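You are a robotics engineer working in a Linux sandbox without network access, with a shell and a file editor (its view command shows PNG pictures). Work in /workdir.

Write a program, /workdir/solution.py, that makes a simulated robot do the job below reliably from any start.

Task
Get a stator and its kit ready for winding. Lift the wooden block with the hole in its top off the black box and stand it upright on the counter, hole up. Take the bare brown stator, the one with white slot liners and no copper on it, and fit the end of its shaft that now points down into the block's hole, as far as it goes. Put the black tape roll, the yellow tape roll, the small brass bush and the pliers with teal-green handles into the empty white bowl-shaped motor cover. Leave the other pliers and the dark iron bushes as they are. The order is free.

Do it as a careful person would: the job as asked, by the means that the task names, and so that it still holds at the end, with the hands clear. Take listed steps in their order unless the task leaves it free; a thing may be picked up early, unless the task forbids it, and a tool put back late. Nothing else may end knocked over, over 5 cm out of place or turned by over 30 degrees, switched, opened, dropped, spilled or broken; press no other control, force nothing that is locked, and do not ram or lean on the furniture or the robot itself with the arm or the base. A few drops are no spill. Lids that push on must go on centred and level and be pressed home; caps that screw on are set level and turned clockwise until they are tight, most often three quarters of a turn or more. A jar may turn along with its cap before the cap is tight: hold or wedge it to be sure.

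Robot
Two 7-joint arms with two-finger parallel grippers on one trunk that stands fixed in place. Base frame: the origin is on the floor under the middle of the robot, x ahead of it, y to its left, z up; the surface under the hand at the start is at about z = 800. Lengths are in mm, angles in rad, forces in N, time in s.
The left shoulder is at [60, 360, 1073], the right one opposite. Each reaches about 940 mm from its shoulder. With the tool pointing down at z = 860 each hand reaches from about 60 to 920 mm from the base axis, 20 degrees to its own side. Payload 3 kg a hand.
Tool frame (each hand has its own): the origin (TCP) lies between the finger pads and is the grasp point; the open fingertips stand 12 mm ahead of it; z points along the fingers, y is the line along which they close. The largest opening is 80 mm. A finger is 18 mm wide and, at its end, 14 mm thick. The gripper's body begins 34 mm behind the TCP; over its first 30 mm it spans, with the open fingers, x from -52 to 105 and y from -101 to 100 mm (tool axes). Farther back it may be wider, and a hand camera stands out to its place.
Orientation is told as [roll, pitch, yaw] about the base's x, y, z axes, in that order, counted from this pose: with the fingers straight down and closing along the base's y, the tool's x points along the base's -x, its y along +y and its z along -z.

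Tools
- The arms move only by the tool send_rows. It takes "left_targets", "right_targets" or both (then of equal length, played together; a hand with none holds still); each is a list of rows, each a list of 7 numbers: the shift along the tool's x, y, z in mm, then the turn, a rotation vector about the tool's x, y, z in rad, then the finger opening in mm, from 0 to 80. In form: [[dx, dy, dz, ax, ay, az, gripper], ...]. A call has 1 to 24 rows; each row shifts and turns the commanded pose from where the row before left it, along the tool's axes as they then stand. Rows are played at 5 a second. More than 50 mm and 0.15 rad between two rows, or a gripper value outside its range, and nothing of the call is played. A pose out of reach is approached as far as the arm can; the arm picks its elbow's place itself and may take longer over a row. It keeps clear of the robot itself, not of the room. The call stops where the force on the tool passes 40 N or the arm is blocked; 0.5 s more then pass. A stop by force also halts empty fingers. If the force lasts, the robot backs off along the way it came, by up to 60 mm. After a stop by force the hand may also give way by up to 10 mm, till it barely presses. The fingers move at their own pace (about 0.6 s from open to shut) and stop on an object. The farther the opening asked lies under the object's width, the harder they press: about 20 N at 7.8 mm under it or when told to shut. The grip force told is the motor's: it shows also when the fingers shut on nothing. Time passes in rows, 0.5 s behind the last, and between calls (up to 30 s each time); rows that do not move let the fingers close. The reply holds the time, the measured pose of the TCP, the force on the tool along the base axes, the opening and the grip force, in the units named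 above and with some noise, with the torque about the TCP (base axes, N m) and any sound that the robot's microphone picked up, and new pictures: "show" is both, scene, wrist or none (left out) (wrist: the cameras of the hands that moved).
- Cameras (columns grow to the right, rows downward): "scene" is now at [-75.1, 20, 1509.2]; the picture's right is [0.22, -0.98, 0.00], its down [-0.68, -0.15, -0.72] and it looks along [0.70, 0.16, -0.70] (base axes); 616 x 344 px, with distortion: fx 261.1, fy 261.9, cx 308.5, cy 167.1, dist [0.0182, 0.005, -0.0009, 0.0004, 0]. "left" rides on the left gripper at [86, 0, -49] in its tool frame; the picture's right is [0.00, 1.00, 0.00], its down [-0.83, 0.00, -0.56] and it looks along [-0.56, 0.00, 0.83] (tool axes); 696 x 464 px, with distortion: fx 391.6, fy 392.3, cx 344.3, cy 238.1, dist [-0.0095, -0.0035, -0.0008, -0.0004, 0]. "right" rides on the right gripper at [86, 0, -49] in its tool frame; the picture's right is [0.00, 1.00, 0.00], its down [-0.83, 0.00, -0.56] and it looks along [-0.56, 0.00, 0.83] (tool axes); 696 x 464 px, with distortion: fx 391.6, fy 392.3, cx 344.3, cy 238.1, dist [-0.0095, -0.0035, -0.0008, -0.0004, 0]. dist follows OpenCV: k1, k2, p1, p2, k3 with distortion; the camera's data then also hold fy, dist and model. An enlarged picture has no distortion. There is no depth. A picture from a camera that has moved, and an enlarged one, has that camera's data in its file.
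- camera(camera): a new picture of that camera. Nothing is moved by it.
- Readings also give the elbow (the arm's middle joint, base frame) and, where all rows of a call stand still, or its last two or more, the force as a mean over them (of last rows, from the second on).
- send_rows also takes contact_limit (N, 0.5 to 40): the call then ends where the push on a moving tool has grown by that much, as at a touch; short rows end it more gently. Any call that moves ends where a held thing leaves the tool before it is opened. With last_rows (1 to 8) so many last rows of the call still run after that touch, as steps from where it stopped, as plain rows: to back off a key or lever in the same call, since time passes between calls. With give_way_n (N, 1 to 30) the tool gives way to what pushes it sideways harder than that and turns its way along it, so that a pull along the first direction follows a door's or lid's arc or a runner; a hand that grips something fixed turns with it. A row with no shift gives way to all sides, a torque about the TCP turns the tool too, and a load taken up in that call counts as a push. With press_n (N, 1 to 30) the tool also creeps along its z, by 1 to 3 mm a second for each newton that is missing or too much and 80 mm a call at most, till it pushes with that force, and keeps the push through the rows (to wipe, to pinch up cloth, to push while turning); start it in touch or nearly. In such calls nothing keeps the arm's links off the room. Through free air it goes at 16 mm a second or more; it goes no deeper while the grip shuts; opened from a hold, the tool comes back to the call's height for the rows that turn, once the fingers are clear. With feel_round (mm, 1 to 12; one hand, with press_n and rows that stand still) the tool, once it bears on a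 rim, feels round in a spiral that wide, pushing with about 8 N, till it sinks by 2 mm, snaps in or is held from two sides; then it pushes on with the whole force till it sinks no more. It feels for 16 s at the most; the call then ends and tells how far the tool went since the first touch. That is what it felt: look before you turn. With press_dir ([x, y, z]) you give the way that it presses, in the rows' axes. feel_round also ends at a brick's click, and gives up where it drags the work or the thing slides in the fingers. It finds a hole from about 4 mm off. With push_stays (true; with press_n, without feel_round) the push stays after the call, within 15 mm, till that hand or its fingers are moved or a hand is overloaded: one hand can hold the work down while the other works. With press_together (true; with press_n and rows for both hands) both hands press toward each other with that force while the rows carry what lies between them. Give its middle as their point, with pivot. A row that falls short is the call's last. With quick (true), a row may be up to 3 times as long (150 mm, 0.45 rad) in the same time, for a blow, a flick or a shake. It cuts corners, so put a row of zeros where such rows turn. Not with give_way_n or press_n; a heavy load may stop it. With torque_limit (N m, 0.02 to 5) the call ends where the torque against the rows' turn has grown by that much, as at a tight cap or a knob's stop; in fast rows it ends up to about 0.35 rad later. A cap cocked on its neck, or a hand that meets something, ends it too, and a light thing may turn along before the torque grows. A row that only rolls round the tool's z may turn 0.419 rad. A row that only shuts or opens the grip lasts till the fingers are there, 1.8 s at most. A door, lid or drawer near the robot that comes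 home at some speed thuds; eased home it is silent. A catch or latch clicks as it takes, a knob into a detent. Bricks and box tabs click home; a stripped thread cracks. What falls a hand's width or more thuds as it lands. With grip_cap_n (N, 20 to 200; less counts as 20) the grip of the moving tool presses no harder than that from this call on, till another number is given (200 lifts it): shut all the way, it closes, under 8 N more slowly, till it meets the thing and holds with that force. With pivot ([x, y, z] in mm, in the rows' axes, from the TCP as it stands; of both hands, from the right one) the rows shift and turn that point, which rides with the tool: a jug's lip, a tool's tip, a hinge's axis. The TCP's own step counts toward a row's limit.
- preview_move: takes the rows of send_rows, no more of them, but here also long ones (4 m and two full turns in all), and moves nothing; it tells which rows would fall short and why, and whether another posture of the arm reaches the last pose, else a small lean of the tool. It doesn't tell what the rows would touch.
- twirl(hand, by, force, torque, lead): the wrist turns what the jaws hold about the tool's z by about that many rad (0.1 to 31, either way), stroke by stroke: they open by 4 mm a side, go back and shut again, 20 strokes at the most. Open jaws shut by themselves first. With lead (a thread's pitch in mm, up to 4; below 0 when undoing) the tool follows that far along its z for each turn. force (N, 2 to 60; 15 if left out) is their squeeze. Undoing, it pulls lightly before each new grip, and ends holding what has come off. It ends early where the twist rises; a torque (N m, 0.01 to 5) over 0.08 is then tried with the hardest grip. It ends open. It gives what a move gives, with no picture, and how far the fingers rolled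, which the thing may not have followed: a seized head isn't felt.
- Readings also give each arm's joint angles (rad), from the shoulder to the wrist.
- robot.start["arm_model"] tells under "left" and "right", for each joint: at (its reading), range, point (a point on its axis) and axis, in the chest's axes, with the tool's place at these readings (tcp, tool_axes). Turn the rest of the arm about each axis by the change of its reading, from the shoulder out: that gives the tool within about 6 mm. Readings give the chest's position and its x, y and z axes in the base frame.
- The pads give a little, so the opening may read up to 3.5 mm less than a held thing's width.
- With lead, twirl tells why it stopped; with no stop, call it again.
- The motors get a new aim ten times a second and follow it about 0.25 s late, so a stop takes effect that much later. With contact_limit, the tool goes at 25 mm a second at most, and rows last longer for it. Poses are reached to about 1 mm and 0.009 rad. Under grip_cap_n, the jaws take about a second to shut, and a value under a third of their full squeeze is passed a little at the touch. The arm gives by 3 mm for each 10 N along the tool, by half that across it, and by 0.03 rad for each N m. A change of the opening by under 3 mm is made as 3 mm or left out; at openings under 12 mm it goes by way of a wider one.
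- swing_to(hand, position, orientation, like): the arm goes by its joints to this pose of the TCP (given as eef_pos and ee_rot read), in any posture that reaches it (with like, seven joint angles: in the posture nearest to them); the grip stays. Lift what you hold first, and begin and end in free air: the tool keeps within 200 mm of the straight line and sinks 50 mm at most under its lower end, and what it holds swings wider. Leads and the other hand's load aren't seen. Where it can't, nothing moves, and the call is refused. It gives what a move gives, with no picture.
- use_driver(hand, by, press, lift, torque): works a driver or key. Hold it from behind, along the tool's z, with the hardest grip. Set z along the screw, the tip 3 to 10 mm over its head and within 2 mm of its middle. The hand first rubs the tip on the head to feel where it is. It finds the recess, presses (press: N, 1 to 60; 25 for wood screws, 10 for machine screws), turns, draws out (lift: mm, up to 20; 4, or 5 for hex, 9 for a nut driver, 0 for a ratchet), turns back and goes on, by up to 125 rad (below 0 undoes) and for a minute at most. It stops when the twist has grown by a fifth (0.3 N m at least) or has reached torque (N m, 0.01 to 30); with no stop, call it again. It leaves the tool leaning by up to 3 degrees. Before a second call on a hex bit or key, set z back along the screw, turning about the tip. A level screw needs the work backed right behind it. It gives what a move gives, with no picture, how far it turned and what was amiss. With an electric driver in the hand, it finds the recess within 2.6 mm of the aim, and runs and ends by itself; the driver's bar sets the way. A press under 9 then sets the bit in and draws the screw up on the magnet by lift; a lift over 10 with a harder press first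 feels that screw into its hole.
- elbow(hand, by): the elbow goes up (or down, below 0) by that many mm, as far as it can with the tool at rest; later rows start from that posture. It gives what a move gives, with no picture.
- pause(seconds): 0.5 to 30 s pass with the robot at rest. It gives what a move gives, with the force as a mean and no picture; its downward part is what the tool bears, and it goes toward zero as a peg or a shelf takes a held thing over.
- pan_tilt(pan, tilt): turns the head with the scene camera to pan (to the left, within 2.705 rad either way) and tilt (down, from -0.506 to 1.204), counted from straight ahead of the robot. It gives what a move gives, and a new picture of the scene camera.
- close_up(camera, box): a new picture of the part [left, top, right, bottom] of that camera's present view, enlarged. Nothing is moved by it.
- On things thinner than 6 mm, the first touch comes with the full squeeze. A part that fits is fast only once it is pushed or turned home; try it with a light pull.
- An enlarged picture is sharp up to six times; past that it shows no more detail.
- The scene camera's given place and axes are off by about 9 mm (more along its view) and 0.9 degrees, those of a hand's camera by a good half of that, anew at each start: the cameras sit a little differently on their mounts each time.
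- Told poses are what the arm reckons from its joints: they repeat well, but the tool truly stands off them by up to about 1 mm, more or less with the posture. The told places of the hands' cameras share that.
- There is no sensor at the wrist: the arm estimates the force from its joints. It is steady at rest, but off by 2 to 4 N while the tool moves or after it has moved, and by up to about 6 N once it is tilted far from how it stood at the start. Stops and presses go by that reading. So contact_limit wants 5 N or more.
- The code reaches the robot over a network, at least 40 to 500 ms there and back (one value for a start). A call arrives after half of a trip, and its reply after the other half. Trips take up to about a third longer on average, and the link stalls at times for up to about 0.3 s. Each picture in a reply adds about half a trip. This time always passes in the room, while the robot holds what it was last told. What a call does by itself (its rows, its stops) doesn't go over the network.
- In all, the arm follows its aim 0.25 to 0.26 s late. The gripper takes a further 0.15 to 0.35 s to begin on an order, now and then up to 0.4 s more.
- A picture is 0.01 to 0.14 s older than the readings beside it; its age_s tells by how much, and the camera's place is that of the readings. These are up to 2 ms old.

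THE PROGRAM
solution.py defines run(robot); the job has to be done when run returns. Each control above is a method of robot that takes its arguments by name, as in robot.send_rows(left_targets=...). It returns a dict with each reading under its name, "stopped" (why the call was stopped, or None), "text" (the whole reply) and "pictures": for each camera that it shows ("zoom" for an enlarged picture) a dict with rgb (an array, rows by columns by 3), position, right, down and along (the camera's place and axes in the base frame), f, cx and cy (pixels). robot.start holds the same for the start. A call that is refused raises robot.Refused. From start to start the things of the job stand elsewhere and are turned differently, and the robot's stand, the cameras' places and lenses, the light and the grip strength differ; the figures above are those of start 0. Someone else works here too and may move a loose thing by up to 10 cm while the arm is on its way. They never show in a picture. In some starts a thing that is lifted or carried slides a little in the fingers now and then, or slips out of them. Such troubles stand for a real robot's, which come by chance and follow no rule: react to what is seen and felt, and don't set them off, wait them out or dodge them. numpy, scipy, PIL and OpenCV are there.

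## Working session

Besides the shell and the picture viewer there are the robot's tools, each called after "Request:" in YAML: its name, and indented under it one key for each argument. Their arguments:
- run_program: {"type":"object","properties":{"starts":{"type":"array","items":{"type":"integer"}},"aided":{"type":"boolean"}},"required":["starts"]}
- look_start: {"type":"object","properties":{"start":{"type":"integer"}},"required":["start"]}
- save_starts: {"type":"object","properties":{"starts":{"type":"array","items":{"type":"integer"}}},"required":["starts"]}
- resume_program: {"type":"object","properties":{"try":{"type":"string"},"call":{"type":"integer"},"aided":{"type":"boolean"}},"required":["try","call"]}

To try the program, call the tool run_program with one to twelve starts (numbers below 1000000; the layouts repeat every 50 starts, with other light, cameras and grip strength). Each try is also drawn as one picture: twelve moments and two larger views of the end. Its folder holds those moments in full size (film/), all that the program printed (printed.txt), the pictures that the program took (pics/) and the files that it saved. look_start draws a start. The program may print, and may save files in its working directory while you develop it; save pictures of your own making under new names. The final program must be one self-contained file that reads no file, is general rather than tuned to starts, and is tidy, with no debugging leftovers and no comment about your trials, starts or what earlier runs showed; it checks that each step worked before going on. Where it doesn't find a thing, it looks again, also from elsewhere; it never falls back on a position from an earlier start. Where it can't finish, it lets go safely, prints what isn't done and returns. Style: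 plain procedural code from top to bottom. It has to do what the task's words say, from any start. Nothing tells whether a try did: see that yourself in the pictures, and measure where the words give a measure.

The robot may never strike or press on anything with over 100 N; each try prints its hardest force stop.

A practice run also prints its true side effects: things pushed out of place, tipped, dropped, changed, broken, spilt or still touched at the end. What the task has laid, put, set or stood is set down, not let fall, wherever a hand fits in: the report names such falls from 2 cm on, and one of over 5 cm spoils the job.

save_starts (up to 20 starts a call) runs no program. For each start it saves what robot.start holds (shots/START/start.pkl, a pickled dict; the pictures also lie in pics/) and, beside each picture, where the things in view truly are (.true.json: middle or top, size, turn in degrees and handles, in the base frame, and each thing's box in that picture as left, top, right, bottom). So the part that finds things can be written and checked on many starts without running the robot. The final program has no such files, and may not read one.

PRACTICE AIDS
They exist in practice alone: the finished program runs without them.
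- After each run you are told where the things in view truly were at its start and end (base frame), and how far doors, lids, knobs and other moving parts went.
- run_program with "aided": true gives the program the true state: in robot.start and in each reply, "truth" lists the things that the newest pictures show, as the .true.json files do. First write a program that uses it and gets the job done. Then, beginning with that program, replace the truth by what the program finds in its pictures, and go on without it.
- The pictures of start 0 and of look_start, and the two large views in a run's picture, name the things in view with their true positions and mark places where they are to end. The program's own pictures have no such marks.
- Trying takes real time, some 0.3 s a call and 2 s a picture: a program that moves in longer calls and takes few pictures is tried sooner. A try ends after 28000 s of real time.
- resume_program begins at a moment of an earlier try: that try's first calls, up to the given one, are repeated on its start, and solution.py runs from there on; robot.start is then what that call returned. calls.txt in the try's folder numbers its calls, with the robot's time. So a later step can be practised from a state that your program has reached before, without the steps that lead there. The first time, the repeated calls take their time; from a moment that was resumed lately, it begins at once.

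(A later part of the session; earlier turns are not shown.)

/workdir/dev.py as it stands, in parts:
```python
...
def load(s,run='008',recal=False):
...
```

Request:
run_program:
  starts: [40,41,42,43,44,45,46,47,48,49]

```text
start 40: the program ran to its end; ended at 293 s after 151 calls; force stops 0; side effects: none; picture: runs/031_start40/film.png
truly, at the start (base frame, mm): wooden stator stand middle [660.0, -230.0, 905.0], turned -90.0 degrees; bare stator middle [442.0, 91.0, 866.0], turned -82.0 degrees; stator stand hole top [660.0, -230.0, 924.0], turned -90.0 degrees; insulating tape roll middle [557.0, 331.0, 809.0], turned -90.0 degrees; spare cover top [690.0, 70.0, 807.0], turned -90.0 degrees; yellow tape roll middle [540.0, 210.0, 809.0], turned -90.0 degrees; brass shaft bush middle [582.0, 14.0, 807.0], turned -43.0 degrees; teal nose pliers middle [500.0, 365.0, 808.0], turned -5.0 degrees; gold fan motor shaft middle [685.0, 302.0, 879.0], turned to 0.0 degrees (shut 0.0, open 360.0); bottle cap middle [497.0, 647.0, 1093.0], turned -30.0 degrees; slate fan motor shaft middle [668.0, 505.0, 920.0], turned to 0.0 degrees (shut 0.0, open 360.0); black ballast box middle [660.0, -230.0, 827.0], turned -90.0 degrees; gold fan motor middle [685.0, 302.0, 833.0], turned -70.0 degrees; teal nose pliers handle middle [483.0, 388.0, 816.0], turned to 1.0 degrees (shut 0.0, open 34.0); spare motor cover middle [690.0, 70.0, 833.0], turned -90.0 degrees; yellow screwdriver middle [485.0, 273.0, 812.0], turned 85.0 degrees
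truly, at the end (base frame, mm): wooden stator stand middle [500.0, -227.0, 850.0], turned -90.0 degrees; bare stator middle [501.0, -226.0, 931.0], turned -149.0 degrees; insulating tape roll middle [711.0, 82.0, 827.0], turned -118.0 degrees; spare cover top [690.0, 70.0, 807.0], turned -91.0 degrees; yellow tape roll middle [659.0, 63.0, 823.0], turned -155.0 degrees; brass shaft bush middle [670.0, 109.0, 820.0], turned 29.0 degrees; teal nose pliers middle [679.0, 85.0, 850.0], turned -93.0 degrees; bottle cap middle [497.0, 647.0, 1093.0], turned -30.0 degrees; water bottle middle [497.0, 647.0, 949.0], turned -30.0 degrees; slate fan motor shaft middle [668.0, 505.0, 920.0], turned to 0.0 degrees (shut 0.0, open 360.0); pink combination pliers middle [478.0, 506.0, 807.0], turned -19.0 degrees; red nose pliers middle [505.0, 395.0, 805.0], turned -15.0 degrees; red nose pliers handle middle [496.0, 419.0, 805.0], turned to 2.0 degrees (shut 0.0, open 34.0)
truly, parts that move: gold fan motor shaft turns from 0 (shut) to 360 (open) degrees: 0 at the start, 0 to 0 on the way, 0 at the end; slate fan motor shaft turns from 0 (shut) to 360 (open) degrees: 0 at the start, 0 to 0 on the way, 0 at the end; teal nose pliers handle turns from 0 (shut) to 34 (open) degrees: 1 at the start, -0 to 1 on the way, 0.9 at the end; red nose pliers handle turns from 0 (shut) to 34 (open) degrees: 2 at the start, 2 to 2 on the way, 2 at the end; brown fan motor shaft turns from 0 (shut) to 360 (open) degrees: 0 at the start, 0 to 0 on the way, 0 at the end; capacitor drawer slides from 0 (shut) to 300 (open) mm: 0 at the start, 0 to 0 on the way, 0 at the end; bearing drawer slides from 0 (shut) to 300 (open) mm: 0 at the start, 0 to 0 on the way, 0 at the end; tool drawer slides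 from 0 (shut) to 300 (open) mm: 0 at the start, 0 to 0 on the way, 0 at the end
All done.

start 41: the program ran to its end; ended at 386 s after 165 calls; force stops 0; side effects: none; picture: runs/031_start41/film.png
truly, at the start (base frame, mm): wooden stator stand middle [610.0, -180.0, 905.0], turned -90.0 degrees; bare stator middle [392.0, 140.0, 866.0], turned -82.0 degrees; stator stand hole top [610.0, -180.0, 924.0], turned -90.0 degrees; insulating tape roll middle [507.0, 381.0, 809.0], turned -90.0 degrees; spare cover top [640.0, 120.0, 807.0], turned -90.0 degrees; yellow tape roll middle [490.0, 260.0, 809.0], turned -90.0 degrees; brass shaft bush middle [534.0, 135.0, 807.0], turned 52.0 degrees; teal nose pliers middle [450.0, 415.0, 808.0], turned -5.0 degrees; gold fan motor shaft middle [635.0, 352.0, 879.0], turned to 0.0 degrees (shut 0.0, open 360.0); slate fan motor shaft middle [618.0, 555.0, 920.0], turned to 0.0 degrees (shut 0.0, open 360.0); brown fan motor shaft middle [799.0, -85.0, 895.0], turned to 0.0 degrees (shut 0.0, open 360.0); gold fan motor middle [635.0, 352.0, 833.0], turned -70.0 degrees; black ballast box middle [610.0, -180.0, 827.0], turned -90.0 degrees; bottle cap middle [447.0, 697.0, 1093.0], turned -30.0 degrees; wound stator middle [806.0, 201.0, 879.0], turned -80.0 degrees; wound stator middle [802.0, 392.0, 879.0], turned -80.0 degrees
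truly, at the end (base frame, mm): wooden stator stand middle [450.0, -178.0, 850.0], turned -90.0 degrees; bare stator middle [451.0, -177.0, 931.0], turned -162.0 degrees; stator stand hole top [450.0, -178.0, 869.0], turned -90.0 degrees; insulating tape roll middle [653.0, 140.0, 827.0], turned -121.0 degrees; spare cover top [639.0, 119.0, 807.0], turned -91.0 degrees; yellow tape roll middle [615.0, 100.0, 822.0], turned 59.0 degrees; brass shaft bush middle [605.0, 135.0, 820.0], turned -53.0 degrees; teal nose pliers middle [619.0, 122.0, 850.0], turned -54.0 degrees; bottle cap middle [447.0, 697.0, 1093.0], turned -30.0 degrees; slate fan motor shaft middle [618.0, 555.0, 920.0], turned to 0.0 degrees (shut 0.0, open 360.0); water bottle middle [447.0, 697.0, 949.0], turned -30.0 degrees; red nose pliers middle [455.0, 445.0, 805.0], turned -15.0 degrees; gold fan motor shaft middle [635.0, 352.0, 879.0], turned to 0.0 degrees (shut 0.0, open 360.0); red nose pliers handle middle [446.0, 469.0, 805.0], turned to 2.0 degrees (shut 0.0, open 34.0); yellow screwdriver middle [435.0, 323.0, 812.0], turned 85.0 degrees
truly, parts that move: gold fan motor shaft turns from 0 (shut) to 360 (open) degrees: 0 at the start, 0 to 0 on the way, 0 at the end; slate fan motor shaft turns from 0 (shut) to 360 (open) degrees: 0 at the start, 0 to 0 on the way, 0 at the end; brown fan motor shaft turns from 0 (shut) to 360 (open) degrees: 0 at the start, 0 to 0 on the way, 0 at the end; teal nose pliers handle turns from 0 (shut) to 34 (open) degrees: 1 at the start, -0 to 1.3 on the way, 1.3 at the end; red nose pliers handle turns from 0 (shut) to 34 (open) degrees: 2 at the start, 2 to 2 on the way, 2 at the end; capacitor drawer slides from 0 (shut) to 300 (open) mm: 0 at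 the start, 0 to 0 on the way, 0 at the end; bearing drawer slides from 0 (shut) to 300 (open) mm: 0 at the start, 0 to 0 on the way, 0 at the end; tool drawer slides from 0 (shut) to 300 (open) mm: 0 at the start, 0 to 0 on the way, 0 at the end
All done.

start 42: the program ran to its end; ended at 303 s after 160 calls; force stops 0; side effects: none; picture: runs/031_start42/film.png
truly, at the start (base frame, mm): wooden stator stand middle [560.0, -230.0, 905.0], turned -90.0 degrees; bare stator middle [342.0, 90.0, 866.0], turned -82.0 degrees; stator stand hole top [560.0, -230.0, 924.0], turned -90.0 degrees; insulating tape roll middle [457.0, 331.0, 809.0], turned -90.0 degrees; spare cover top [590.0, 70.0, 807.0], turned -90.0 degrees; yellow tape roll middle [440.0, 210.0, 809.0], turned -90.0 degrees; brass shaft bush middle [465.0, 86.0, 807.0], turned 95.0 degrees; teal nose pliers middle [400.0, 365.0, 808.0], turned -5.0 degrees; gold fan motor shaft middle [585.0, 302.0, 879.0], turned to 0.0 degrees (shut 0.0, open 360.0); slate fan motor shaft middle [568.0, 505.0, 920.0], turned to 0.0 degrees (shut 0.0, open 360.0); bottle cap middle [397.0, 647.0, 1093.0], turned -30.0 degrees; gold fan motor middle [585.0, 302.0, 833.0], turned -70.0 degrees; teal nose pliers handle middle [383.0, 388.0, 816.0], turned to 1.0 degrees (shut 0.0, open 34.0); red nose pliers middle [405.0, 395.0, 805.0], turned -15.0 degrees; red nose pliers handle middle [396.0, 419.0, 805.0], turned to 2.0 degrees (shut 0.0, open 34.0); slate fan motor middle [568.0, 505.0, 833.0], turned -40.0 degrees
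truly, at the end (base frame, mm): wooden stator stand middle [398.0, -224.0, 850.0], turned -91.0 degrees; bare stator middle [396.0, -225.0, 931.0], turned -179.0 degrees; stator stand hole top [398.0, -224.0, 869.0], turned -91.0 degrees; insulating tape roll middle [566.0, 76.0, 827.0], turned -12.0 degrees; spare cover top [591.0, 70.0, 807.0], turned -90.0 degrees; yellow tape roll middle [622.0, 66.0, 823.0], turned 23.0 degrees; brass shaft bush middle [591.0, 37.0, 820.0], turned 22.0 degrees; teal nose pliers middle [599.0, 53.0, 853.0], turned 78.0 degrees; bottle cap middle [397.0, 647.0, 1093.0], turned -30.0 degrees; slate fan motor shaft middle [568.0, 505.0, 920.0], turned to 0.0 degrees (shut 0.0, open 360.0); water bottle middle [397.0, 647.0, 949.0], turned -30.0 degrees; gold fan motor shaft middle [585.0, 302.0, 879.0], turned to 0.0 degrees (shut 0.0, open 360.0); red nose pliers handle middle [396.0, 419.0, 805.0], turned to 2.0 degrees (shut 0.0, open 34.0); red nose pliers middle [405.0, 395.0, 805.0], turned -15.0 degrees; pink combination pliers middle [378.0, 506.0, 807.0], turned -19.0 degrees; pink combination pliers handle middle [367.0, 539.0, 807.0], turned to 5.0 degrees (shut 0.0, open 34.0)
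truly, parts that move: gold fan motor shaft turns from 0 (shut) to 360 (open) degrees: 0 at the start, 0 to 0 on the way, 0 at the end; slate fan motor shaft turns from 0 (shut) to 360 (open) degrees: 0 at the start, 0 to 0 on the way, 0 at the end; teal nose pliers handle turns from 0 (shut) to 34 (open) degrees: 1 at the start, -0 to 1.5 on the way, 1.5 at the end; red nose pliers handle turns from 0 (shut) to 34 (open) degrees: 2 at the start, 2 to 2 on the way, 2 at the end; brown fan motor shaft turns from 0 (shut) to 360 (open) degrees: 0 at the start, 0 to 0 on the way, 0 at the end; capacitor drawer slides from 0 (shut) to 300 (open) mm: 0 at the start, 0 to 0 on the way, 0 at the end; bearing drawer slides from 0 (shut) to 300 (open) mm: 0 at the start, 0 to 0 on the way, 0 at the end; tool drawer slides from 0 (shut) to 300 (open) mm: 0 at the start, 0 to 0 on the way, 0 at the end
All done.

start 43: the program ran to its end; ended at 344 s after 168 calls; force stops 0; side effects: none; picture: runs/031_start43/film.png
truly, at the start (base frame, mm): wooden stator stand middle [660.0, -230.0, 905.0], turned -90.0 degrees; bare stator middle [442.0, 91.0, 866.0], turned -82.0 degrees; stator stand hole top [660.0, -230.0, 924.0], turned -90.0 degrees; insulating tape roll middle [557.0, 331.0, 809.0], turned -90.0 degrees; spare cover top [690.0, 70.0, 807.0], turned -90.0 degrees; yellow tape roll middle [540.0, 210.0, 809.0], turned -90.0 degrees; brass shaft bush middle [585.0, -56.0, 807.0], turned -20.0 degrees; teal nose pliers middle [500.0, 365.0, 808.0], turned -5.0 degrees; gold fan motor shaft middle [685.0, 302.0, 879.0], turned to 0.0 degrees (shut 0.0, open 360.0); yellow screwdriver middle [485.0, 273.0, 812.0], turned 85.0 degrees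; teal nose pliers handle middle [483.0, 388.0, 816.0], turned to 1.0 degrees (shut 0.0, open 34.0); gold fan motor middle [685.0, 302.0, 833.0], turned -70.0 degrees; red nose pliers middle [505.0, 395.0, 805.0], turned -15.0 degrees; brown fan motor shaft middle [849.0, -135.0, 895.0], turned to 0.0 degrees (shut 0.0, open 360.0); spare motor cover middle [690.0, 70.0, 833.0], turned -90.0 degrees; black ballast box middle [660.0, -230.0, 827.0], turned -90.0 degrees
truly, at the end (base frame, mm): wooden stator stand middle [500.0, -225.0, 850.0], turned -90.0 degrees; bare stator middle [500.0, -224.0, 931.0], turned -148.0 degrees; insulating tape roll middle [706.0, 82.0, 827.0], turned -124.0 degrees; spare cover top [685.0, 69.0, 807.0], turned -92.0 degrees; yellow tape roll middle [655.0, 63.0, 824.0], turned 46.0 degrees; brass shaft bush middle [642.0, 82.0, 833.0], turned -103.0 degrees; teal nose pliers middle [665.0, 79.0, 850.0], turned -78.0 degrees; bottle cap middle [497.0, 647.0, 1093.0], turned -30.0 degrees; water bottle middle [497.0, 647.0, 949.0], turned -30.0 degrees; slate fan motor shaft middle [668.0, 505.0, 920.0], turned to 0.0 degrees (shut 0.0, open 360.0); pink combination pliers middle [478.0, 506.0, 807.0], turned -19.0 degrees; red nose pliers middle [505.0, 395.0, 805.0], turned -15.0 degrees; red nose pliers handle middle [496.0, 419.0, 805.0], turned to 2.0 degrees (shut 0.0, open 34.0)
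truly, parts that move: gold fan motor shaft turns from 0 (shut) to 360 (open) degrees: 0 at the start, 0 to 0 on the way, 0 at the end; teal nose pliers handle turns from 0 (shut) to 34 (open) degrees: 1 at the start, 0 to 2 on the way, 2 at the end; brown fan motor shaft turns from 0 (shut) to 360 (open) degrees: 0 at the start, 0 to 0 on the way, 0 at the end; slate fan motor shaft turns from 0 (shut) to 360 (open) degrees: 0 at the start, 0 to 0 on the way, 0 at the end; red nose pliers handle turns from 0 (shut) to 34 (open) degrees: 2 at the start, 2 to 2 on the way, 2 at the end; capacitor drawer slides from 0 (shut) to 300 (open) mm: 0 at the start, 0 to 0 on the way, 0 at the end; bearing drawer slides from 0 (shut) to 300 (open) mm: 0 at the start, 0 to 0 on the way, 0 at the end; tool drawer slides from 0 (shut) to 300 (open) mm: 0 at the start, 0 to 0 on the way, 0 at the end
The pliers slipped out of the fingers.
All done.

start 44: the program ran to its end; ended at 320 s after 151 calls; force stops 0; side effects: none; picture: runs/031_start44/film.png
truly, at the start (base frame, mm): wooden stator stand middle [610.0, -230.0, 905.0], turned -90.0 degrees; bare stator middle [392.0, 91.0, 866.0], turned -82.0 degrees; stator stand hole top [610.0, -230.0, 924.0], turned -90.0 degrees; insulating tape roll middle [507.0, 331.0, 809.0], turned -90.0 degrees; spare cover top [640.0, 70.0, 807.0], turned -90.0 degrees; yellow tape roll middle [490.0, 210.0, 809.0], turned -90.0 degrees; brass shaft bush middle [592.0, -61.0, 807.0], turned -155.0 degrees; teal nose pliers middle [450.0, 365.0, 808.0], turned -5.0 degrees; black ballast box middle [610.0, -230.0, 827.0], turned -90.0 degrees; brown fan motor shaft middle [799.0, -135.0, 895.0], turned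 to 0.0 degrees (shut 0.0, open 360.0); bottle cap middle [447.0, 647.0, 1093.0], turned -30.0 degrees; gold fan motor shaft middle [635.0, 302.0, 879.0], turned to 0.0 degrees (shut 0.0, open 360.0); slate fan motor shaft middle [618.0, 505.0, 920.0], turned to 0.0 degrees (shut 0.0, open 360.0); brown fan motor middle [799.0, -135.0, 842.0], turned -90.0 degrees; teal nose pliers handle middle [433.0, 388.0, 816.0], turned to 1.0 degrees (shut 0.0, open 34.0); yellow screwdriver middle [435.0, 273.0, 812.0], turned 85.0 degrees
truly, at the end (base frame, mm): wooden stator stand middle [453.0, -226.0, 850.0], turned -89.0 degrees; bare stator middle [454.0, -225.0, 931.0], turned -148.0 degrees; stator stand hole top [453.0, -226.0, 869.0], turned -89.0 degrees; insulating tape roll middle [662.0, 82.0, 827.0], turned -132.0 degrees; spare cover top [639.0, 73.0, 807.0], turned -92.0 degrees; yellow tape roll middle [609.0, 66.0, 823.0], turned 34.0 degrees; brass shaft bush middle [621.0, 103.0, 819.0], turned -92.0 degrees; teal nose pliers middle [619.0, 80.0, 853.0], turned -64.0 degrees; bottle cap middle [447.0, 647.0, 1093.0], turned -30.0 degrees; water bottle middle [447.0, 647.0, 949.0], turned -30.0 degrees; slate fan motor shaft middle [618.0, 505.0, 920.0], turned to 0.0 degrees (shut 0.0, open 360.0); red nose pliers handle middle [446.0, 419.0, 805.0], turned to 2.0 degrees (shut 0.0, open 34.0); red nose pliers middle [455.0, 395.0, 805.0], turned -15.0 degrees; pink combination pliers middle [428.0, 506.0, 807.0], turned -19.0 degrees; pink combination pliers handle middle [417.0, 539.0, 807.0], turned to 5.0 degrees (shut 0.0, open 34.0); gold fan motor shaft middle [635.0, 302.0, 879.0], turned to 0.0 degrees (shut 0.0, open 360.0)
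truly, parts that move: brown fan motor shaft turns from 0 (shut) to 360 (open) degrees: 0 at the start, 0 to 0 on the way, 0 at the end; gold fan motor shaft turns from 0 (shut) to 360 (open) degrees: 0 at the start, 0 to 0 on the way, 0 at the end; slate fan motor shaft turns from 0 (shut) to 360 (open) degrees: 0 at the start, 0 to 0 on the way, 0 at the end; teal nose pliers handle turns from 0 (shut) to 34 (open) degrees: 1 at the start, -0 to 2.8 on the way, 2.8 at the end; red nose pliers handle turns from 0 (shut) to 34 (open) degrees: 2 at the start, 2 to 2 on the way, 2 at the end; pink combination pliers handle turns from 0 (shut) to 34 (open) degrees: 5 at the start, 5 to 5 on the way, 5 at the end; capacitor drawer slides from 0 (shut) to 300 (open) mm: 0 at the start, 0 to 0 on the way, 0 at the end; bearing drawer slides from 0 (shut) to 300 (open) mm: 0 at the start, 0 to 0 on the way, 0 at the end
All done.

start 45: the program ran to its end; ended at 314 s after 150 calls; force stops 0; side effects: none; picture: runs/031_start45/film.png
truly, at the start (base frame, mm): wooden stator stand middle [610.0, -180.0, 905.0], turned -90.0 degrees; bare stator middle [392.0, 140.0, 866.0], turned -82.0 degrees; stator stand hole top [610.0, -180.0, 924.0], turned -90.0 degrees; insulating tape roll middle [507.0, 381.0, 809.0], turned -90.0 degrees; spare cover top [640.0, 120.0, 807.0], turned -90.0 degrees; yellow tape roll middle [490.0, 260.0, 809.0], turned -90.0 degrees; brass shaft bush middle [562.0, -14.0, 807.0], turned 105.0 degrees; teal nose pliers middle [450.0, 415.0, 808.0], turned -5.0 degrees; gold fan motor shaft middle [635.0, 352.0, 879.0], turned to 0.0 degrees (shut 0.0, open 360.0); black ballast box middle [610.0, -180.0, 827.0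], turned -90.0 degrees; gold fan motor middle [635.0, 352.0, 833.0], turned -70.0 degrees; slate fan motor shaft middle [618.0, 555.0, 920.0], turned to 0.0 degrees (shut 0.0, open 360.0); brown fan motor shaft middle [799.0, -85.0, 895.0], turned to 0.0 degrees (shut 0.0, open 360.0); yellow screwdriver middle [435.0, 323.0, 812.0], turned 85.0 degrees; teal nose pliers handle middle [433.0, 438.0, 816.0], turned to 1.0 degrees (shut 0.0, open 34.0); bottle cap middle [447.0, 697.0, 1093.0], turned -30.0 degrees
truly, at the end (base frame, mm): wooden stator stand middle [451.0, -177.0, 850.0], turned -90.0 degrees; bare stator middle [451.0, -177.0, 931.0], turned -161.0 degrees; stator stand hole top [451.0, -177.0, 869.0], turned -90.0 degrees; insulating tape roll middle [653.0, 134.0, 827.0], turned -107.0 degrees; spare cover top [638.0, 118.0, 807.0], turned -90.0 degrees; yellow tape roll middle [608.0, 108.0, 823.0], turned 35.0 degrees; brass shaft bush middle [608.0, 148.0, 820.0], turned 17.0 degrees; teal nose pliers middle [617.0, 125.0, 851.0], turned -64.0 degrees; bottle cap middle [447.0, 697.0, 1093.0], turned -30.0 degrees; slate fan motor shaft middle [618.0, 555.0, 920.0], turned to 0.0 degrees (shut 0.0, open 360.0); water bottle middle [447.0, 697.0, 949.0], turned -30.0 degrees; red nose pliers middle [455.0, 445.0, 805.0], turned -15.0 degrees; gold fan motor shaft middle [635.0, 352.0, 879.0], turned to -0.0 degrees (shut 0.0, open 360.0); red nose pliers handle middle [446.0, 469.0, 805.0], turned to 2.0 degrees (shut 0.0, open 34.0); yellow screwdriver middle [435.0, 323.0, 812.0], turned 85.0 degrees
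truly, parts that move: gold fan motor shaft turns from 0 (shut) to 360 (open) degrees: 0 at the start, 0 to 0 on the way, -0 at the end; slate fan motor shaft turns from 0 (shut) to 360 (open) degrees: 0 at the start, 0 to 0 on the way, 0 at the end; brown fan motor shaft turns from 0 (shut) to 360 (open) degrees: 0 at the start, 0 to 0 on the way, 0 at the end; teal nose pliers handle turns from 0 (shut) to 34 (open) degrees: 1 at the start, 0.2 to 2.2 on the way, 2.2 at the end; red nose pliers handle turns from 0 (shut) to 34 (open) degrees: 2 at the start, 2 to 2 on the way, 2 at the end; capacitor drawer slides from 0 (shut) to 300 (open) mm: 0 at the start, 0 to 0 on the way, 0 at the end; bearing drawer slides from 0 (shut) to 300 (open) mm: 0 at the start, 0 to 0 on the way, 0 at the end; tool drawer slides from 0 (shut) to 300 (open) mm: 0 at the start, 0 to 0 on the way, 0 at the end
All done.

start 46: the program ran to its end; ended at 398 s after 190 calls; force stops 0; side effects: none; picture: runs/031_start46/film.png
truly, at the start (base frame, mm): wooden stator stand middle [560.0, -180.0, 905.0], turned -90.0 degrees; bare stator middle [342.0, 141.0, 866.0], turned -82.0 degrees; stator stand hole top [560.0, -180.0, 924.0], turned -90.0 degrees; insulating tape roll middle [457.0, 381.0, 809.0], turned -90.0 degrees; spare cover top [590.0, 120.0, 807.0], turned -90.0 degrees; yellow tape roll middle [464.0, 200.0, 809.0], turned -70.0 degrees; brass shaft bush middle [482.0, 101.0, 807.0], turned -86.0 degrees; teal nose pliers middle [400.0, 415.0, 808.0], turned -5.0 degrees; gold fan motor shaft middle [585.0, 352.0, 879.0], turned to 0.0 degrees (shut 0.0, open 360.0); slate fan motor shaft middle [568.0, 555.0, 920.0], turned to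 0.0 degrees (shut 0.0, open 360.0); bottle cap middle [397.0, 697.0, 1093.0], turned -30.0 degrees; gold fan motor middle [585.0, 352.0, 833.0], turned -70.0 degrees; brown fan motor shaft middle [749.0, -85.0, 895.0], turned to 0.0 degrees (shut 0.0, open 360.0); teal nose pliers handle middle [383.0, 438.0, 816.0], turned to 1.0 degrees (shut 0.0, open 34.0); black ballast box middle [560.0, -180.0, 827.0], turned -90.0 degrees; red nose pliers middle [405.0, 445.0, 805.0], turned -15.0 degrees
truly, at the end (base frame, mm): wooden stator stand middle [403.0, -178.0, 850.0], turned -90.0 degrees; bare stator middle [405.0, -176.0, 931.0], turned -162.0 degrees; stator stand hole top [403.0, -178.0, 869.0], turned -90.0 degrees; insulating tape roll middle [611.0, 133.0, 827.0], turned -128.0 degrees; spare cover top [590.0, 122.0, 807.0], turned -93.0 degrees; yellow tape roll middle [561.0, 111.0, 823.0], turned 149.0 degrees; brass shaft bush middle [560.0, 143.0, 820.0], turned 124.0 degrees; teal nose pliers middle [571.0, 132.0, 851.0], turned -76.0 degrees; bottle cap middle [397.0, 697.0, 1093.0], turned -30.0 degrees; slate fan motor shaft middle [568.0, 555.0, 920.0], turned to 0.0 degrees (shut 0.0, open 360.0); water bottle middle [397.0, 697.0, 949.0], turned -30.0 degrees; gold fan motor shaft middle [585.0, 352.0, 879.0], turned to 0.0 degrees (shut 0.0, open 360.0); red nose pliers middle [405.0, 445.0, 805.0], turned -15.0 degrees; red nose pliers handle middle [396.0, 469.0, 805.0], turned to 2.0 degrees (shut 0.0, open 34.0); yellow screwdriver middle [385.0, 323.0, 812.0], turned 85.0 degrees
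truly, parts that move: gold fan motor shaft turns from 0 (shut) to 360 (open) degrees: 0 at the start, 0 to 0 on the way, 0 at the end; slate fan motor shaft turns from 0 (shut) to 360 (open) degrees: 0 at the start, 0 to 0 on the way, 0 at the end; brown fan motor shaft turns from 0 (shut) to 360 (open) degrees: 0 at the start, 0 to 0 on the way, 0 at the end; teal nose pliers handle turns from 0 (shut) to 34 (open) degrees: 1 at the start, -0 to 2.6 on the way, 2.6 at the end; red nose pliers handle turns from 0 (shut) to 34 (open) degrees: 2 at the start, 2 to 2 on the way, 2 at the end; capacitor drawer slides from 0 (shut) to 300 (open) mm: 0 at the start, 0 to 0 on the way, 0 at the end; bearing drawer slides from 0 (shut) to 300 (open) mm: 0 at the start, 0 to 0 on the way, 0 at the end; tool drawer slides from 0 (shut) to 300 (open) mm: 0 at the start, 0 to 0 on the way, 0 at the end
The stator slipped out of the fingers.
The stator slipped out of the fingers.
All done.

start 47: the program ran to its end; ended at 307 s after 151 calls; force stops 0; side effects: none; picture: runs/031_start47/film.png
truly, at the start (base frame, mm): wooden stator stand middle [610.0, -230.0, 905.0], turned -90.0 degrees; bare stator middle [392.0, 90.0, 866.0], turned -82.0 degrees; stator stand hole top [610.0, -230.0, 924.0], turned -90.0 degrees; insulating tape roll middle [519.0, 117.0, 809.0], turned -90.0 degrees; spare cover top [640.0, 70.0, 807.0], turned -90.0 degrees; yellow tape roll middle [490.0, 210.0, 809.0], turned -90.0 degrees; brass shaft bush middle [468.0, -94.0, 807.0], turned -86.0 degrees; teal nose pliers middle [450.0, 365.0, 808.0], turned -5.0 degrees; brown fan motor shaft middle [799.0, -135.0, 895.0], turned to 0.0 degrees (shut 0.0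, open 360.0); black ballast box middle [610.0, -230.0, 827.0], turned -90.0 degrees; gold fan motor shaft middle [635.0, 302.0, 879.0], turned to 0.0 degrees (shut 0.0, open 360.0); slate fan motor shaft middle [618.0, 505.0, 920.0], turned to 0.0 degrees (shut 0.0, open 360.0); brown fan motor middle [799.0, -135.0, 842.0], turned -90.0 degrees; bottle cap middle [447.0, 647.0, 1093.0], turned -30.0 degrees; gold fan motor middle [635.0, 302.0, 833.0], turned -70.0 degrees; wound stator middle [802.0, 342.0, 879.0], turned -80.0 degrees
truly, at the end (base frame, mm): wooden stator stand middle [450.0, -230.0, 850.0], turned -90.0 degrees; bare stator middle [451.0, -230.0, 931.0], turned -148.0 degrees; stator stand hole top [450.0, -230.0, 869.0], turned -90.0 degrees; insulating tape roll middle [661.0, 81.0, 827.0], turned -118.0 degrees; spare cover top [640.0, 70.0, 807.0], turned -92.0 degrees; yellow tape roll middle [610.0, 60.0, 823.0], turned -137.0 degrees; brass shaft bush middle [618.0, 97.0, 819.0], turned -14.0 degrees; teal nose pliers middle [622.0, 76.0, 853.0], turned -63.0 degrees; bottle cap middle [447.0, 647.0, 1093.0], turned -30.0 degrees; water bottle middle [447.0, 647.0, 949.0], turned -30.0 degrees; slate fan motor shaft middle [618.0, 505.0, 920.0], turned to 0.0 degrees (shut 0.0, open 360.0); red nose pliers handle middle [446.0, 419.0, 805.0], turned to 2.0 degrees (shut 0.0, open 34.0); red nose pliers middle [455.0, 395.0, 805.0], turned -15.0 degrees; pink combination pliers middle [428.0, 506.0, 807.0], turned -19.0 degrees; pink combination pliers handle middle [417.0, 539.0, 807.0], turned to 5.0 degrees (shut 0.0, open 34.0); gold fan motor shaft middle [635.0, 302.0, 879.0], turned to 0.0 degrees (shut 0.0, open 360.0)
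truly, parts that move: brown fan motor shaft turns from 0 (shut) to 360 (open) degrees: 0 at the start, 0 to 0 on the way, 0 at the end; gold fan motor shaft turns from 0 (shut) to 360 (open) degrees: 0 at the start, 0 to 0 on the way, 0 at the end; slate fan motor shaft turns from 0 (shut) to 360 (open) degrees: 0 at the start, 0 to 0 on the way, 0 at the end; teal nose pliers handle turns from 0 (shut) to 34 (open) degrees: 1 at the start, 0.4 to 2.1 on the way, 2.1 at the end; red nose pliers handle turns from 0 (shut) to 34 (open) degrees: 2 at the start, 2 to 2 on the way, 2 at the end; pink combination pliers handle turns from 0 (shut) to 34 (open) degrees: 5 at the start, 5 to 5 on the way, 5 at the end; capacitor drawer slides from 0 (shut) to 300 (open) mm: 0 at the start, 0 to 0 on the way, 0 at the end; tool drawer slides from 0 (shut) to 300 (open) mm: 0 at the start, 0 to 0 on the way, 0 at the end
All done.

start 48: the program ran to its end; ended at 347 s after 162 calls; force stops 0; side effects: none; picture: runs/031_start48/film.png
truly, at the start (base frame, mm): wooden stator stand middle [560.0, -230.0, 905.0], turned -90.0 degrees; bare stator middle [342.0, 91.0, 866.0], turned -82.0 degrees; stator stand hole top [560.0, -230.0, 924.0], turned -90.0 degrees; insulating tape roll middle [457.0, 331.0, 809.0], turned -90.0 degrees; spare cover top [590.0, 70.0, 807.0], turned -90.0 degrees; yellow tape roll middle [465.0, 144.0, 809.0], turned -155.0 degrees; brass shaft bush middle [467.0, 86.0, 807.0], turned -102.0 degrees; teal nose pliers middle [400.0, 365.0, 808.0], turned -5.0 degrees; gold fan motor shaft middle [585.0, 302.0, 879.0], turned to 0.0 degrees (shut 0.0, open 360.0); slate fan motor shaft middle [568.0, 505.0, 920.0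], turned to 0.0 degrees (shut 0.0, open 360.0); gold fan motor middle [585.0, 302.0, 833.0], turned -70.0 degrees; brown fan motor shaft middle [749.0, -135.0, 895.0], turned to 0.0 degrees (shut 0.0, open 360.0); teal nose pliers handle middle [383.0, 388.0, 816.0], turned to 1.0 degrees (shut 0.0, open 34.0); red nose pliers middle [405.0, 395.0, 805.0], turned -15.0 degrees; bottle cap middle [397.0, 647.0, 1093.0], turned -30.0 degrees; yellow screwdriver middle [385.0, 273.0, 812.0], turned 85.0 degrees
truly, at the end (base frame, mm): wooden stator stand middle [402.0, -228.0, 850.0], turned -90.0 degrees; bare stator middle [402.0, -229.0, 931.0], turned -179.0 degrees; stator stand hole top [402.0, -228.0, 869.0], turned -90.0 degrees; insulating tape roll middle [567.0, 76.0, 827.0], turned -12.0 degrees; spare cover top [590.0, 70.0, 807.0], turned -92.0 degrees; yellow tape roll middle [619.0, 59.0, 822.0], turned -133.0 degrees; brass shaft bush middle [572.0, 34.0, 820.0], turned 16.0 degrees; teal nose pliers middle [590.0, 50.0, 850.0], turned 48.0 degrees; bottle cap middle [397.0, 647.0, 1093.0], turned -30.0 degrees; slate fan motor shaft middle [568.0, 505.0, 920.0], turned to 0.0 degrees (shut 0.0, open 360.0); water bottle middle [397.0, 647.0, 949.0], turned -30.0 degrees; gold fan motor shaft middle [585.0, 302.0, 879.0], turned to -0.0 degrees (shut 0.0, open 360.0); red nose pliers handle middle [396.0, 419.0, 805.0], turned to 2.0 degrees (shut 0.0, open 34.0); red nose pliers middle [405.0, 395.0, 805.0], turned -15.0 degrees; pink combination pliers middle [378.0, 506.0, 807.0], turned -19.0 degrees; pink combination pliers handle middle [367.0, 539.0, 807.0], turned to 5.0 degrees (shut 0.0, open 34.0)
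truly, parts that move: gold fan motor shaft turns from 0 (shut) to 360 (open) degrees: 0 at the start, 0 to 0 on the way, -0 at the end; slate fan motor shaft turns from 0 (shut) to 360 (open) degrees: 0 at the start, 0 to 0 on the way, 0 at the end; brown fan motor shaft turns from 0 (shut) to 360 (open) degrees: 0 at the start, 0 to 0 on the way, 0 at the end; teal nose pliers handle turns from 0 (shut) to 34 (open) degrees: 1 at the start, -0 to 1 on the way, 0.7 at the end; red nose pliers handle turns from 0 (shut) to 34 (open) degrees: 2 at the start, 2 to 2 on the way, 2 at the end; capacitor drawer slides from 0 (shut) to 300 (open) mm: 0 at the start, 0 to 0 on the way, 0 at the end; bearing drawer slides from 0 (shut) to 300 (open) mm: 0 at the start, 0 to 0 on the way, 0 at the end; tool drawer slides from 0 (shut) to 300 (open) mm: 0 at the start, 0 to 0 on the way, 0 at the end
All done.

start 49: the program ran to its end; ended at 293 s after 150 calls; force stops 0; side effects: none; picture: runs/031_start49/film.png
truly, at the start (base frame, mm): wooden stator stand middle [610.0, -230.0, 905.0], turned -90.0 degrees; bare stator middle [392.0, 90.0, 866.0], turned -82.0 degrees; stator stand hole top [610.0, -230.0, 924.0], turned -90.0 degrees; insulating tape roll middle [507.0, 331.0, 809.0], turned -90.0 degrees; spare cover top [640.0, 70.0, 807.0], turned -90.0 degrees; yellow tape roll middle [517.0, 48.0, 809.0], turned 151.0 degrees; brass shaft bush middle [472.0, -90.0, 807.0], turned -15.0 degrees; teal nose pliers middle [450.0, 365.0, 808.0], turned -5.0 degrees; gold fan motor shaft middle [635.0, 302.0, 879.0], turned to 0.0 degrees (shut 0.0, open 360.0); slate fan motor shaft middle [618.0, 505.0, 920.0], turned to 0.0 degrees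 (shut 0.0, open 360.0); gold fan motor middle [635.0, 302.0, 833.0], turned -70.0 degrees; black ballast box middle [610.0, -230.0, 827.0], turned -90.0 degrees; bottle cap middle [447.0, 647.0, 1093.0], turned -30.0 degrees; wound stator middle [802.0, 342.0, 879.0], turned -80.0 degrees; slate fan motor middle [618.0, 505.0, 833.0], turned -40.0 degrees; wound stator middle [806.0, 151.0, 879.0], turned -80.0 degrees
truly, at the end (base frame, mm): wooden stator stand middle [450.0, -226.0, 850.0], turned -90.0 degrees; bare stator middle [451.0, -226.0, 931.0], turned -148.0 degrees; stator stand hole top [450.0, -226.0, 869.0], turned -90.0 degrees; insulating tape roll middle [618.0, 70.0, 826.0], turned 16.0 degrees; spare cover top [641.0, 64.0, 807.0], turned -89.0 degrees; yellow tape roll middle [671.0, 60.0, 823.0], turned -36.0 degrees; brass shaft bush middle [642.0, 29.0, 819.0], turned -17.0 degrees; teal nose pliers middle [653.0, 50.0, 854.0], turned 88.0 degrees; bottle cap middle [447.0, 647.0, 1093.0], turned -30.0 degrees; water bottle middle [447.0, 647.0, 949.0], turned -30.0 degrees; slate fan motor shaft middle [618.0, 505.0, 920.0], turned to 0.0 degrees (shut 0.0, open 360.0); red nose pliers handle middle [446.0, 419.0, 805.0], turned to 2.0 degrees (shut 0.0, open 34.0); red nose pliers middle [455.0, 395.0, 805.0], turned -15.0 degrees; gold fan motor shaft middle [635.0, 302.0, 879.0], turned to 0.0 degrees (shut 0.0, open 360.0)
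truly, parts that move: gold fan motor shaft turns from 0 (shut) to 360 (open) degrees: 0 at the start, 0 to 0 on the way, 0 at the end; slate fan motor shaft turns from 0 (shut) to 360 (open) degrees: 0 at the start, 0 to 0 on the way, 0 at the end; brown fan motor shaft turns from 0 (shut) to 360 (open) degrees: 0 at the start, 0 to 0 on the way, 0 at the end; teal nose pliers handle turns from 0 (shut) to 34 (open) degrees: 1 at the start, -0 to 1 on the way, 0.6 at the end; red nose pliers handle turns from 0 (shut) to 34 (open) degrees: 2 at the start, 2 to 2 on the way, 2 at the end; pink combination pliers handle turns from 0 (shut) to 34 (open) degrees: 5 at the start, 5 to 5 on the way, 5 at the end; bearing drawer slides from 0 (shut) to 300 (open) mm: 0 at the start, 0 to 0 on the way, 0 at the end; capacitor drawer slides from 0 (shut) to 300 (open) mm: 0 at the start, 0 to 0 on the way, 0 at the end
All done.
```

View /workdir/runs/031_start43/film.png

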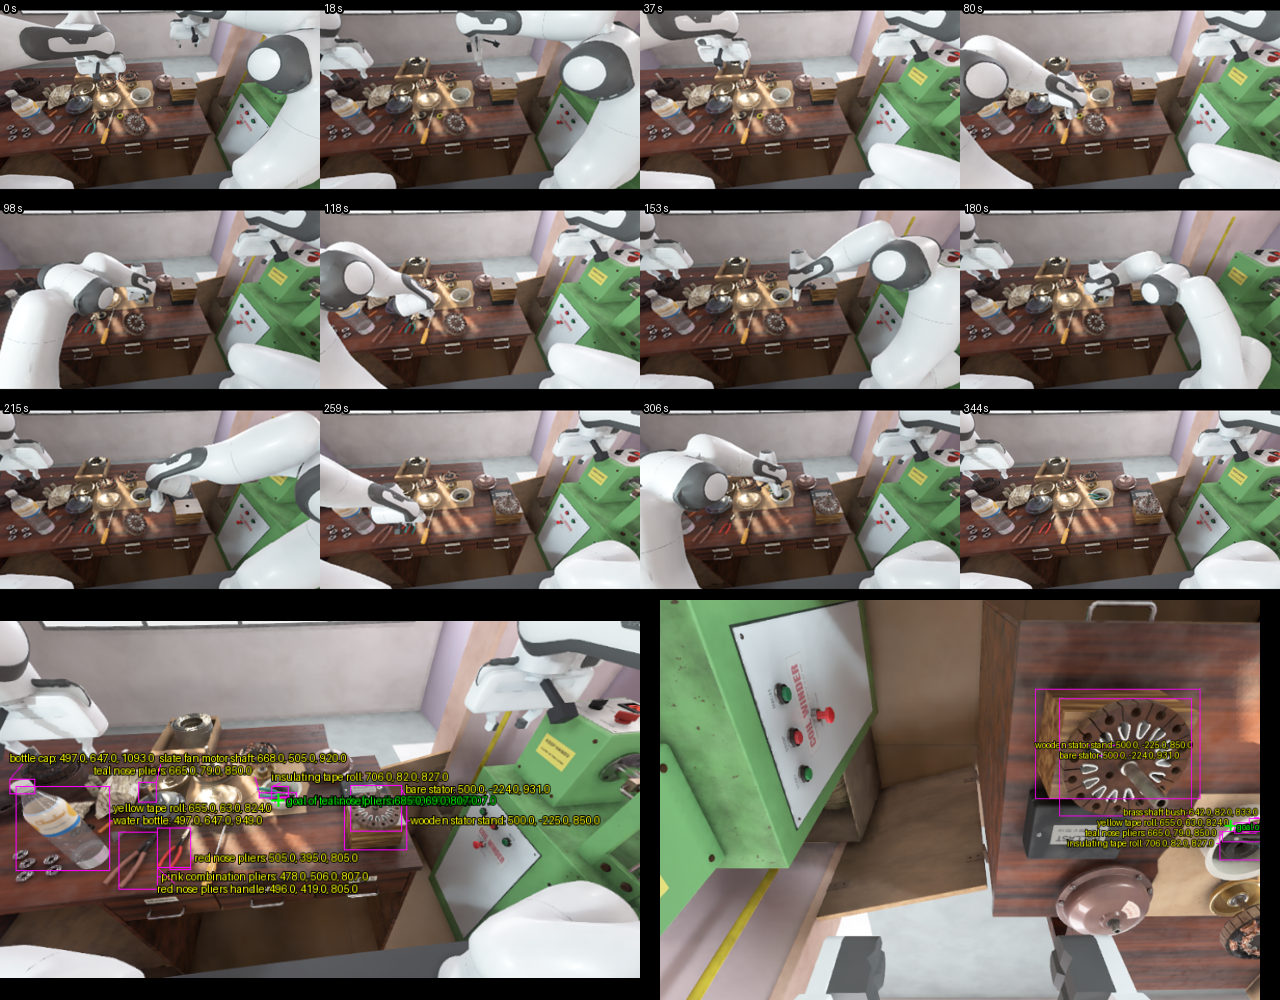

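View /workdir/runs/031_start46/film.png

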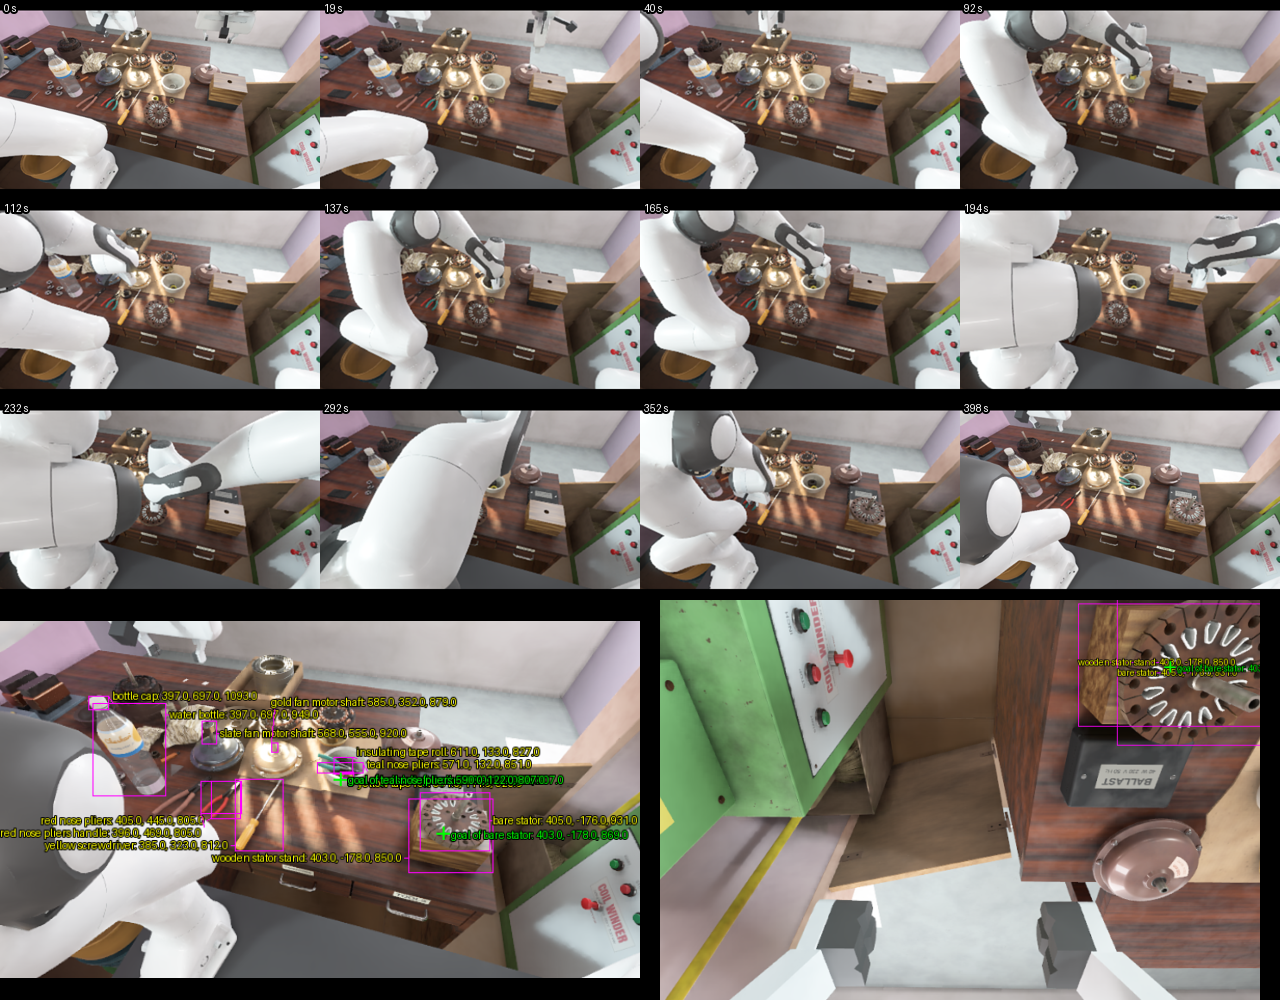

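```bash
cd /workdir && ls runs/031_start43 runs/031_start43/film && for s in 40 41 42 43 44 45 46 47 48 49; do echo $s $(ls runs/031_start$s/pics/*.png | tail -3 | xargs -n1 basename); done; ls -l solution.py; for f in runs/031_start40/*.py; do cmp $f solution.py && echo same $f; done
```

```text
runs/031_start43:
calls.txt
film
film.png
pics
printed.txt
solution.py

runs/031_start43/film:
00_0s.png
01_18s.png
02_37s.png
03_80s.png
04_98s.png
05_118s.png
06_153s.png
07_180s.png
08_215s.png
09_259s.png
10_306s.png
11_344s.png
40 175_left.png 177_left.png 179_left.png
41 192_left.png 194_left.png 196_left.png
42 183_right.png 185_right.png 188_right.png
43 195_left.png 197_left.png 199_left.png
44 176_left.png 178_left.png 180_left.png
45 175_left.png 177_left.png 179_left.png
46 218_left.png 220_left.png 222_left.png
47 174_left.png 177_left.png 179_left.png
48 188_right.png 191_right.png 193_right.png
49 173_left.png 175_left.png 177_left.png
-rw-r--r-- 1 agent agent 63503 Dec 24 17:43 solution.py
same runs/031_start40/solution.py
```

```bash
cd /workdir && cat runs/031_start40/pics/177_left.json | head -c 700; echo; cat > t30.py <<'EOF'
import json, glob, numpy as np, cv2
cover = {40:(690,70),41:(639,119),42:(591,70),43:(685,69),44:(639,73),45:(638,118),46:(590,122),47:(640,70),48:(590,70),49:(641,64)}
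tiles=[]
for s,(x,y) in cover.items():
    f=sorted(glob.glob(f'runs/031_start{s}/pics/*.png'))[-2]
    j=json.load(open(f[:-4]+'.json'))
    d=np.array([x,y,845.])-np.array(j['position'])
    z=d@j['along']; fx=j.get('f',j.get('fx'))
    u=j['cx']+fx*(d@j['right'])/z; v=j['cy']+fx*(d@j['down'])/z
    im=cv2.getRectSubPix(cv2.imread(f),(220,220),(float(u),float(v)))
    im=cv2.resize(im,(380,380),interpolation=cv2.INTER_CUBIC)
    cv2.putText(im,str(s),(6,26),0,0.9,(0,255,255),2)
    tiles.append(im)
tiles+= [np.zeros_like(tiles[0])]*2
cv2.imwrite('v/covers_031.png',np.vstack([np.hstack(tiles[i:i+4]) for i in (0,4,8)]))
EOF
python3 t30.py && echo ok
```

```text
{"position": [578.6, 129.5, 1239.4], "right": [0.0103, 0.9999, -0.0024], "down": [0.9681, -0.0094, 0.2502], "along": [0.2503, -0.0049, -0.9682], "f": 391.6, "cx": 344.3, "cy": 238.1, "fy": 392.3, "dist": [-0.0095, -0.0035, -0.0008, -0.0004, 0], "model": "radial", "age_s": 0.037}
ok
```

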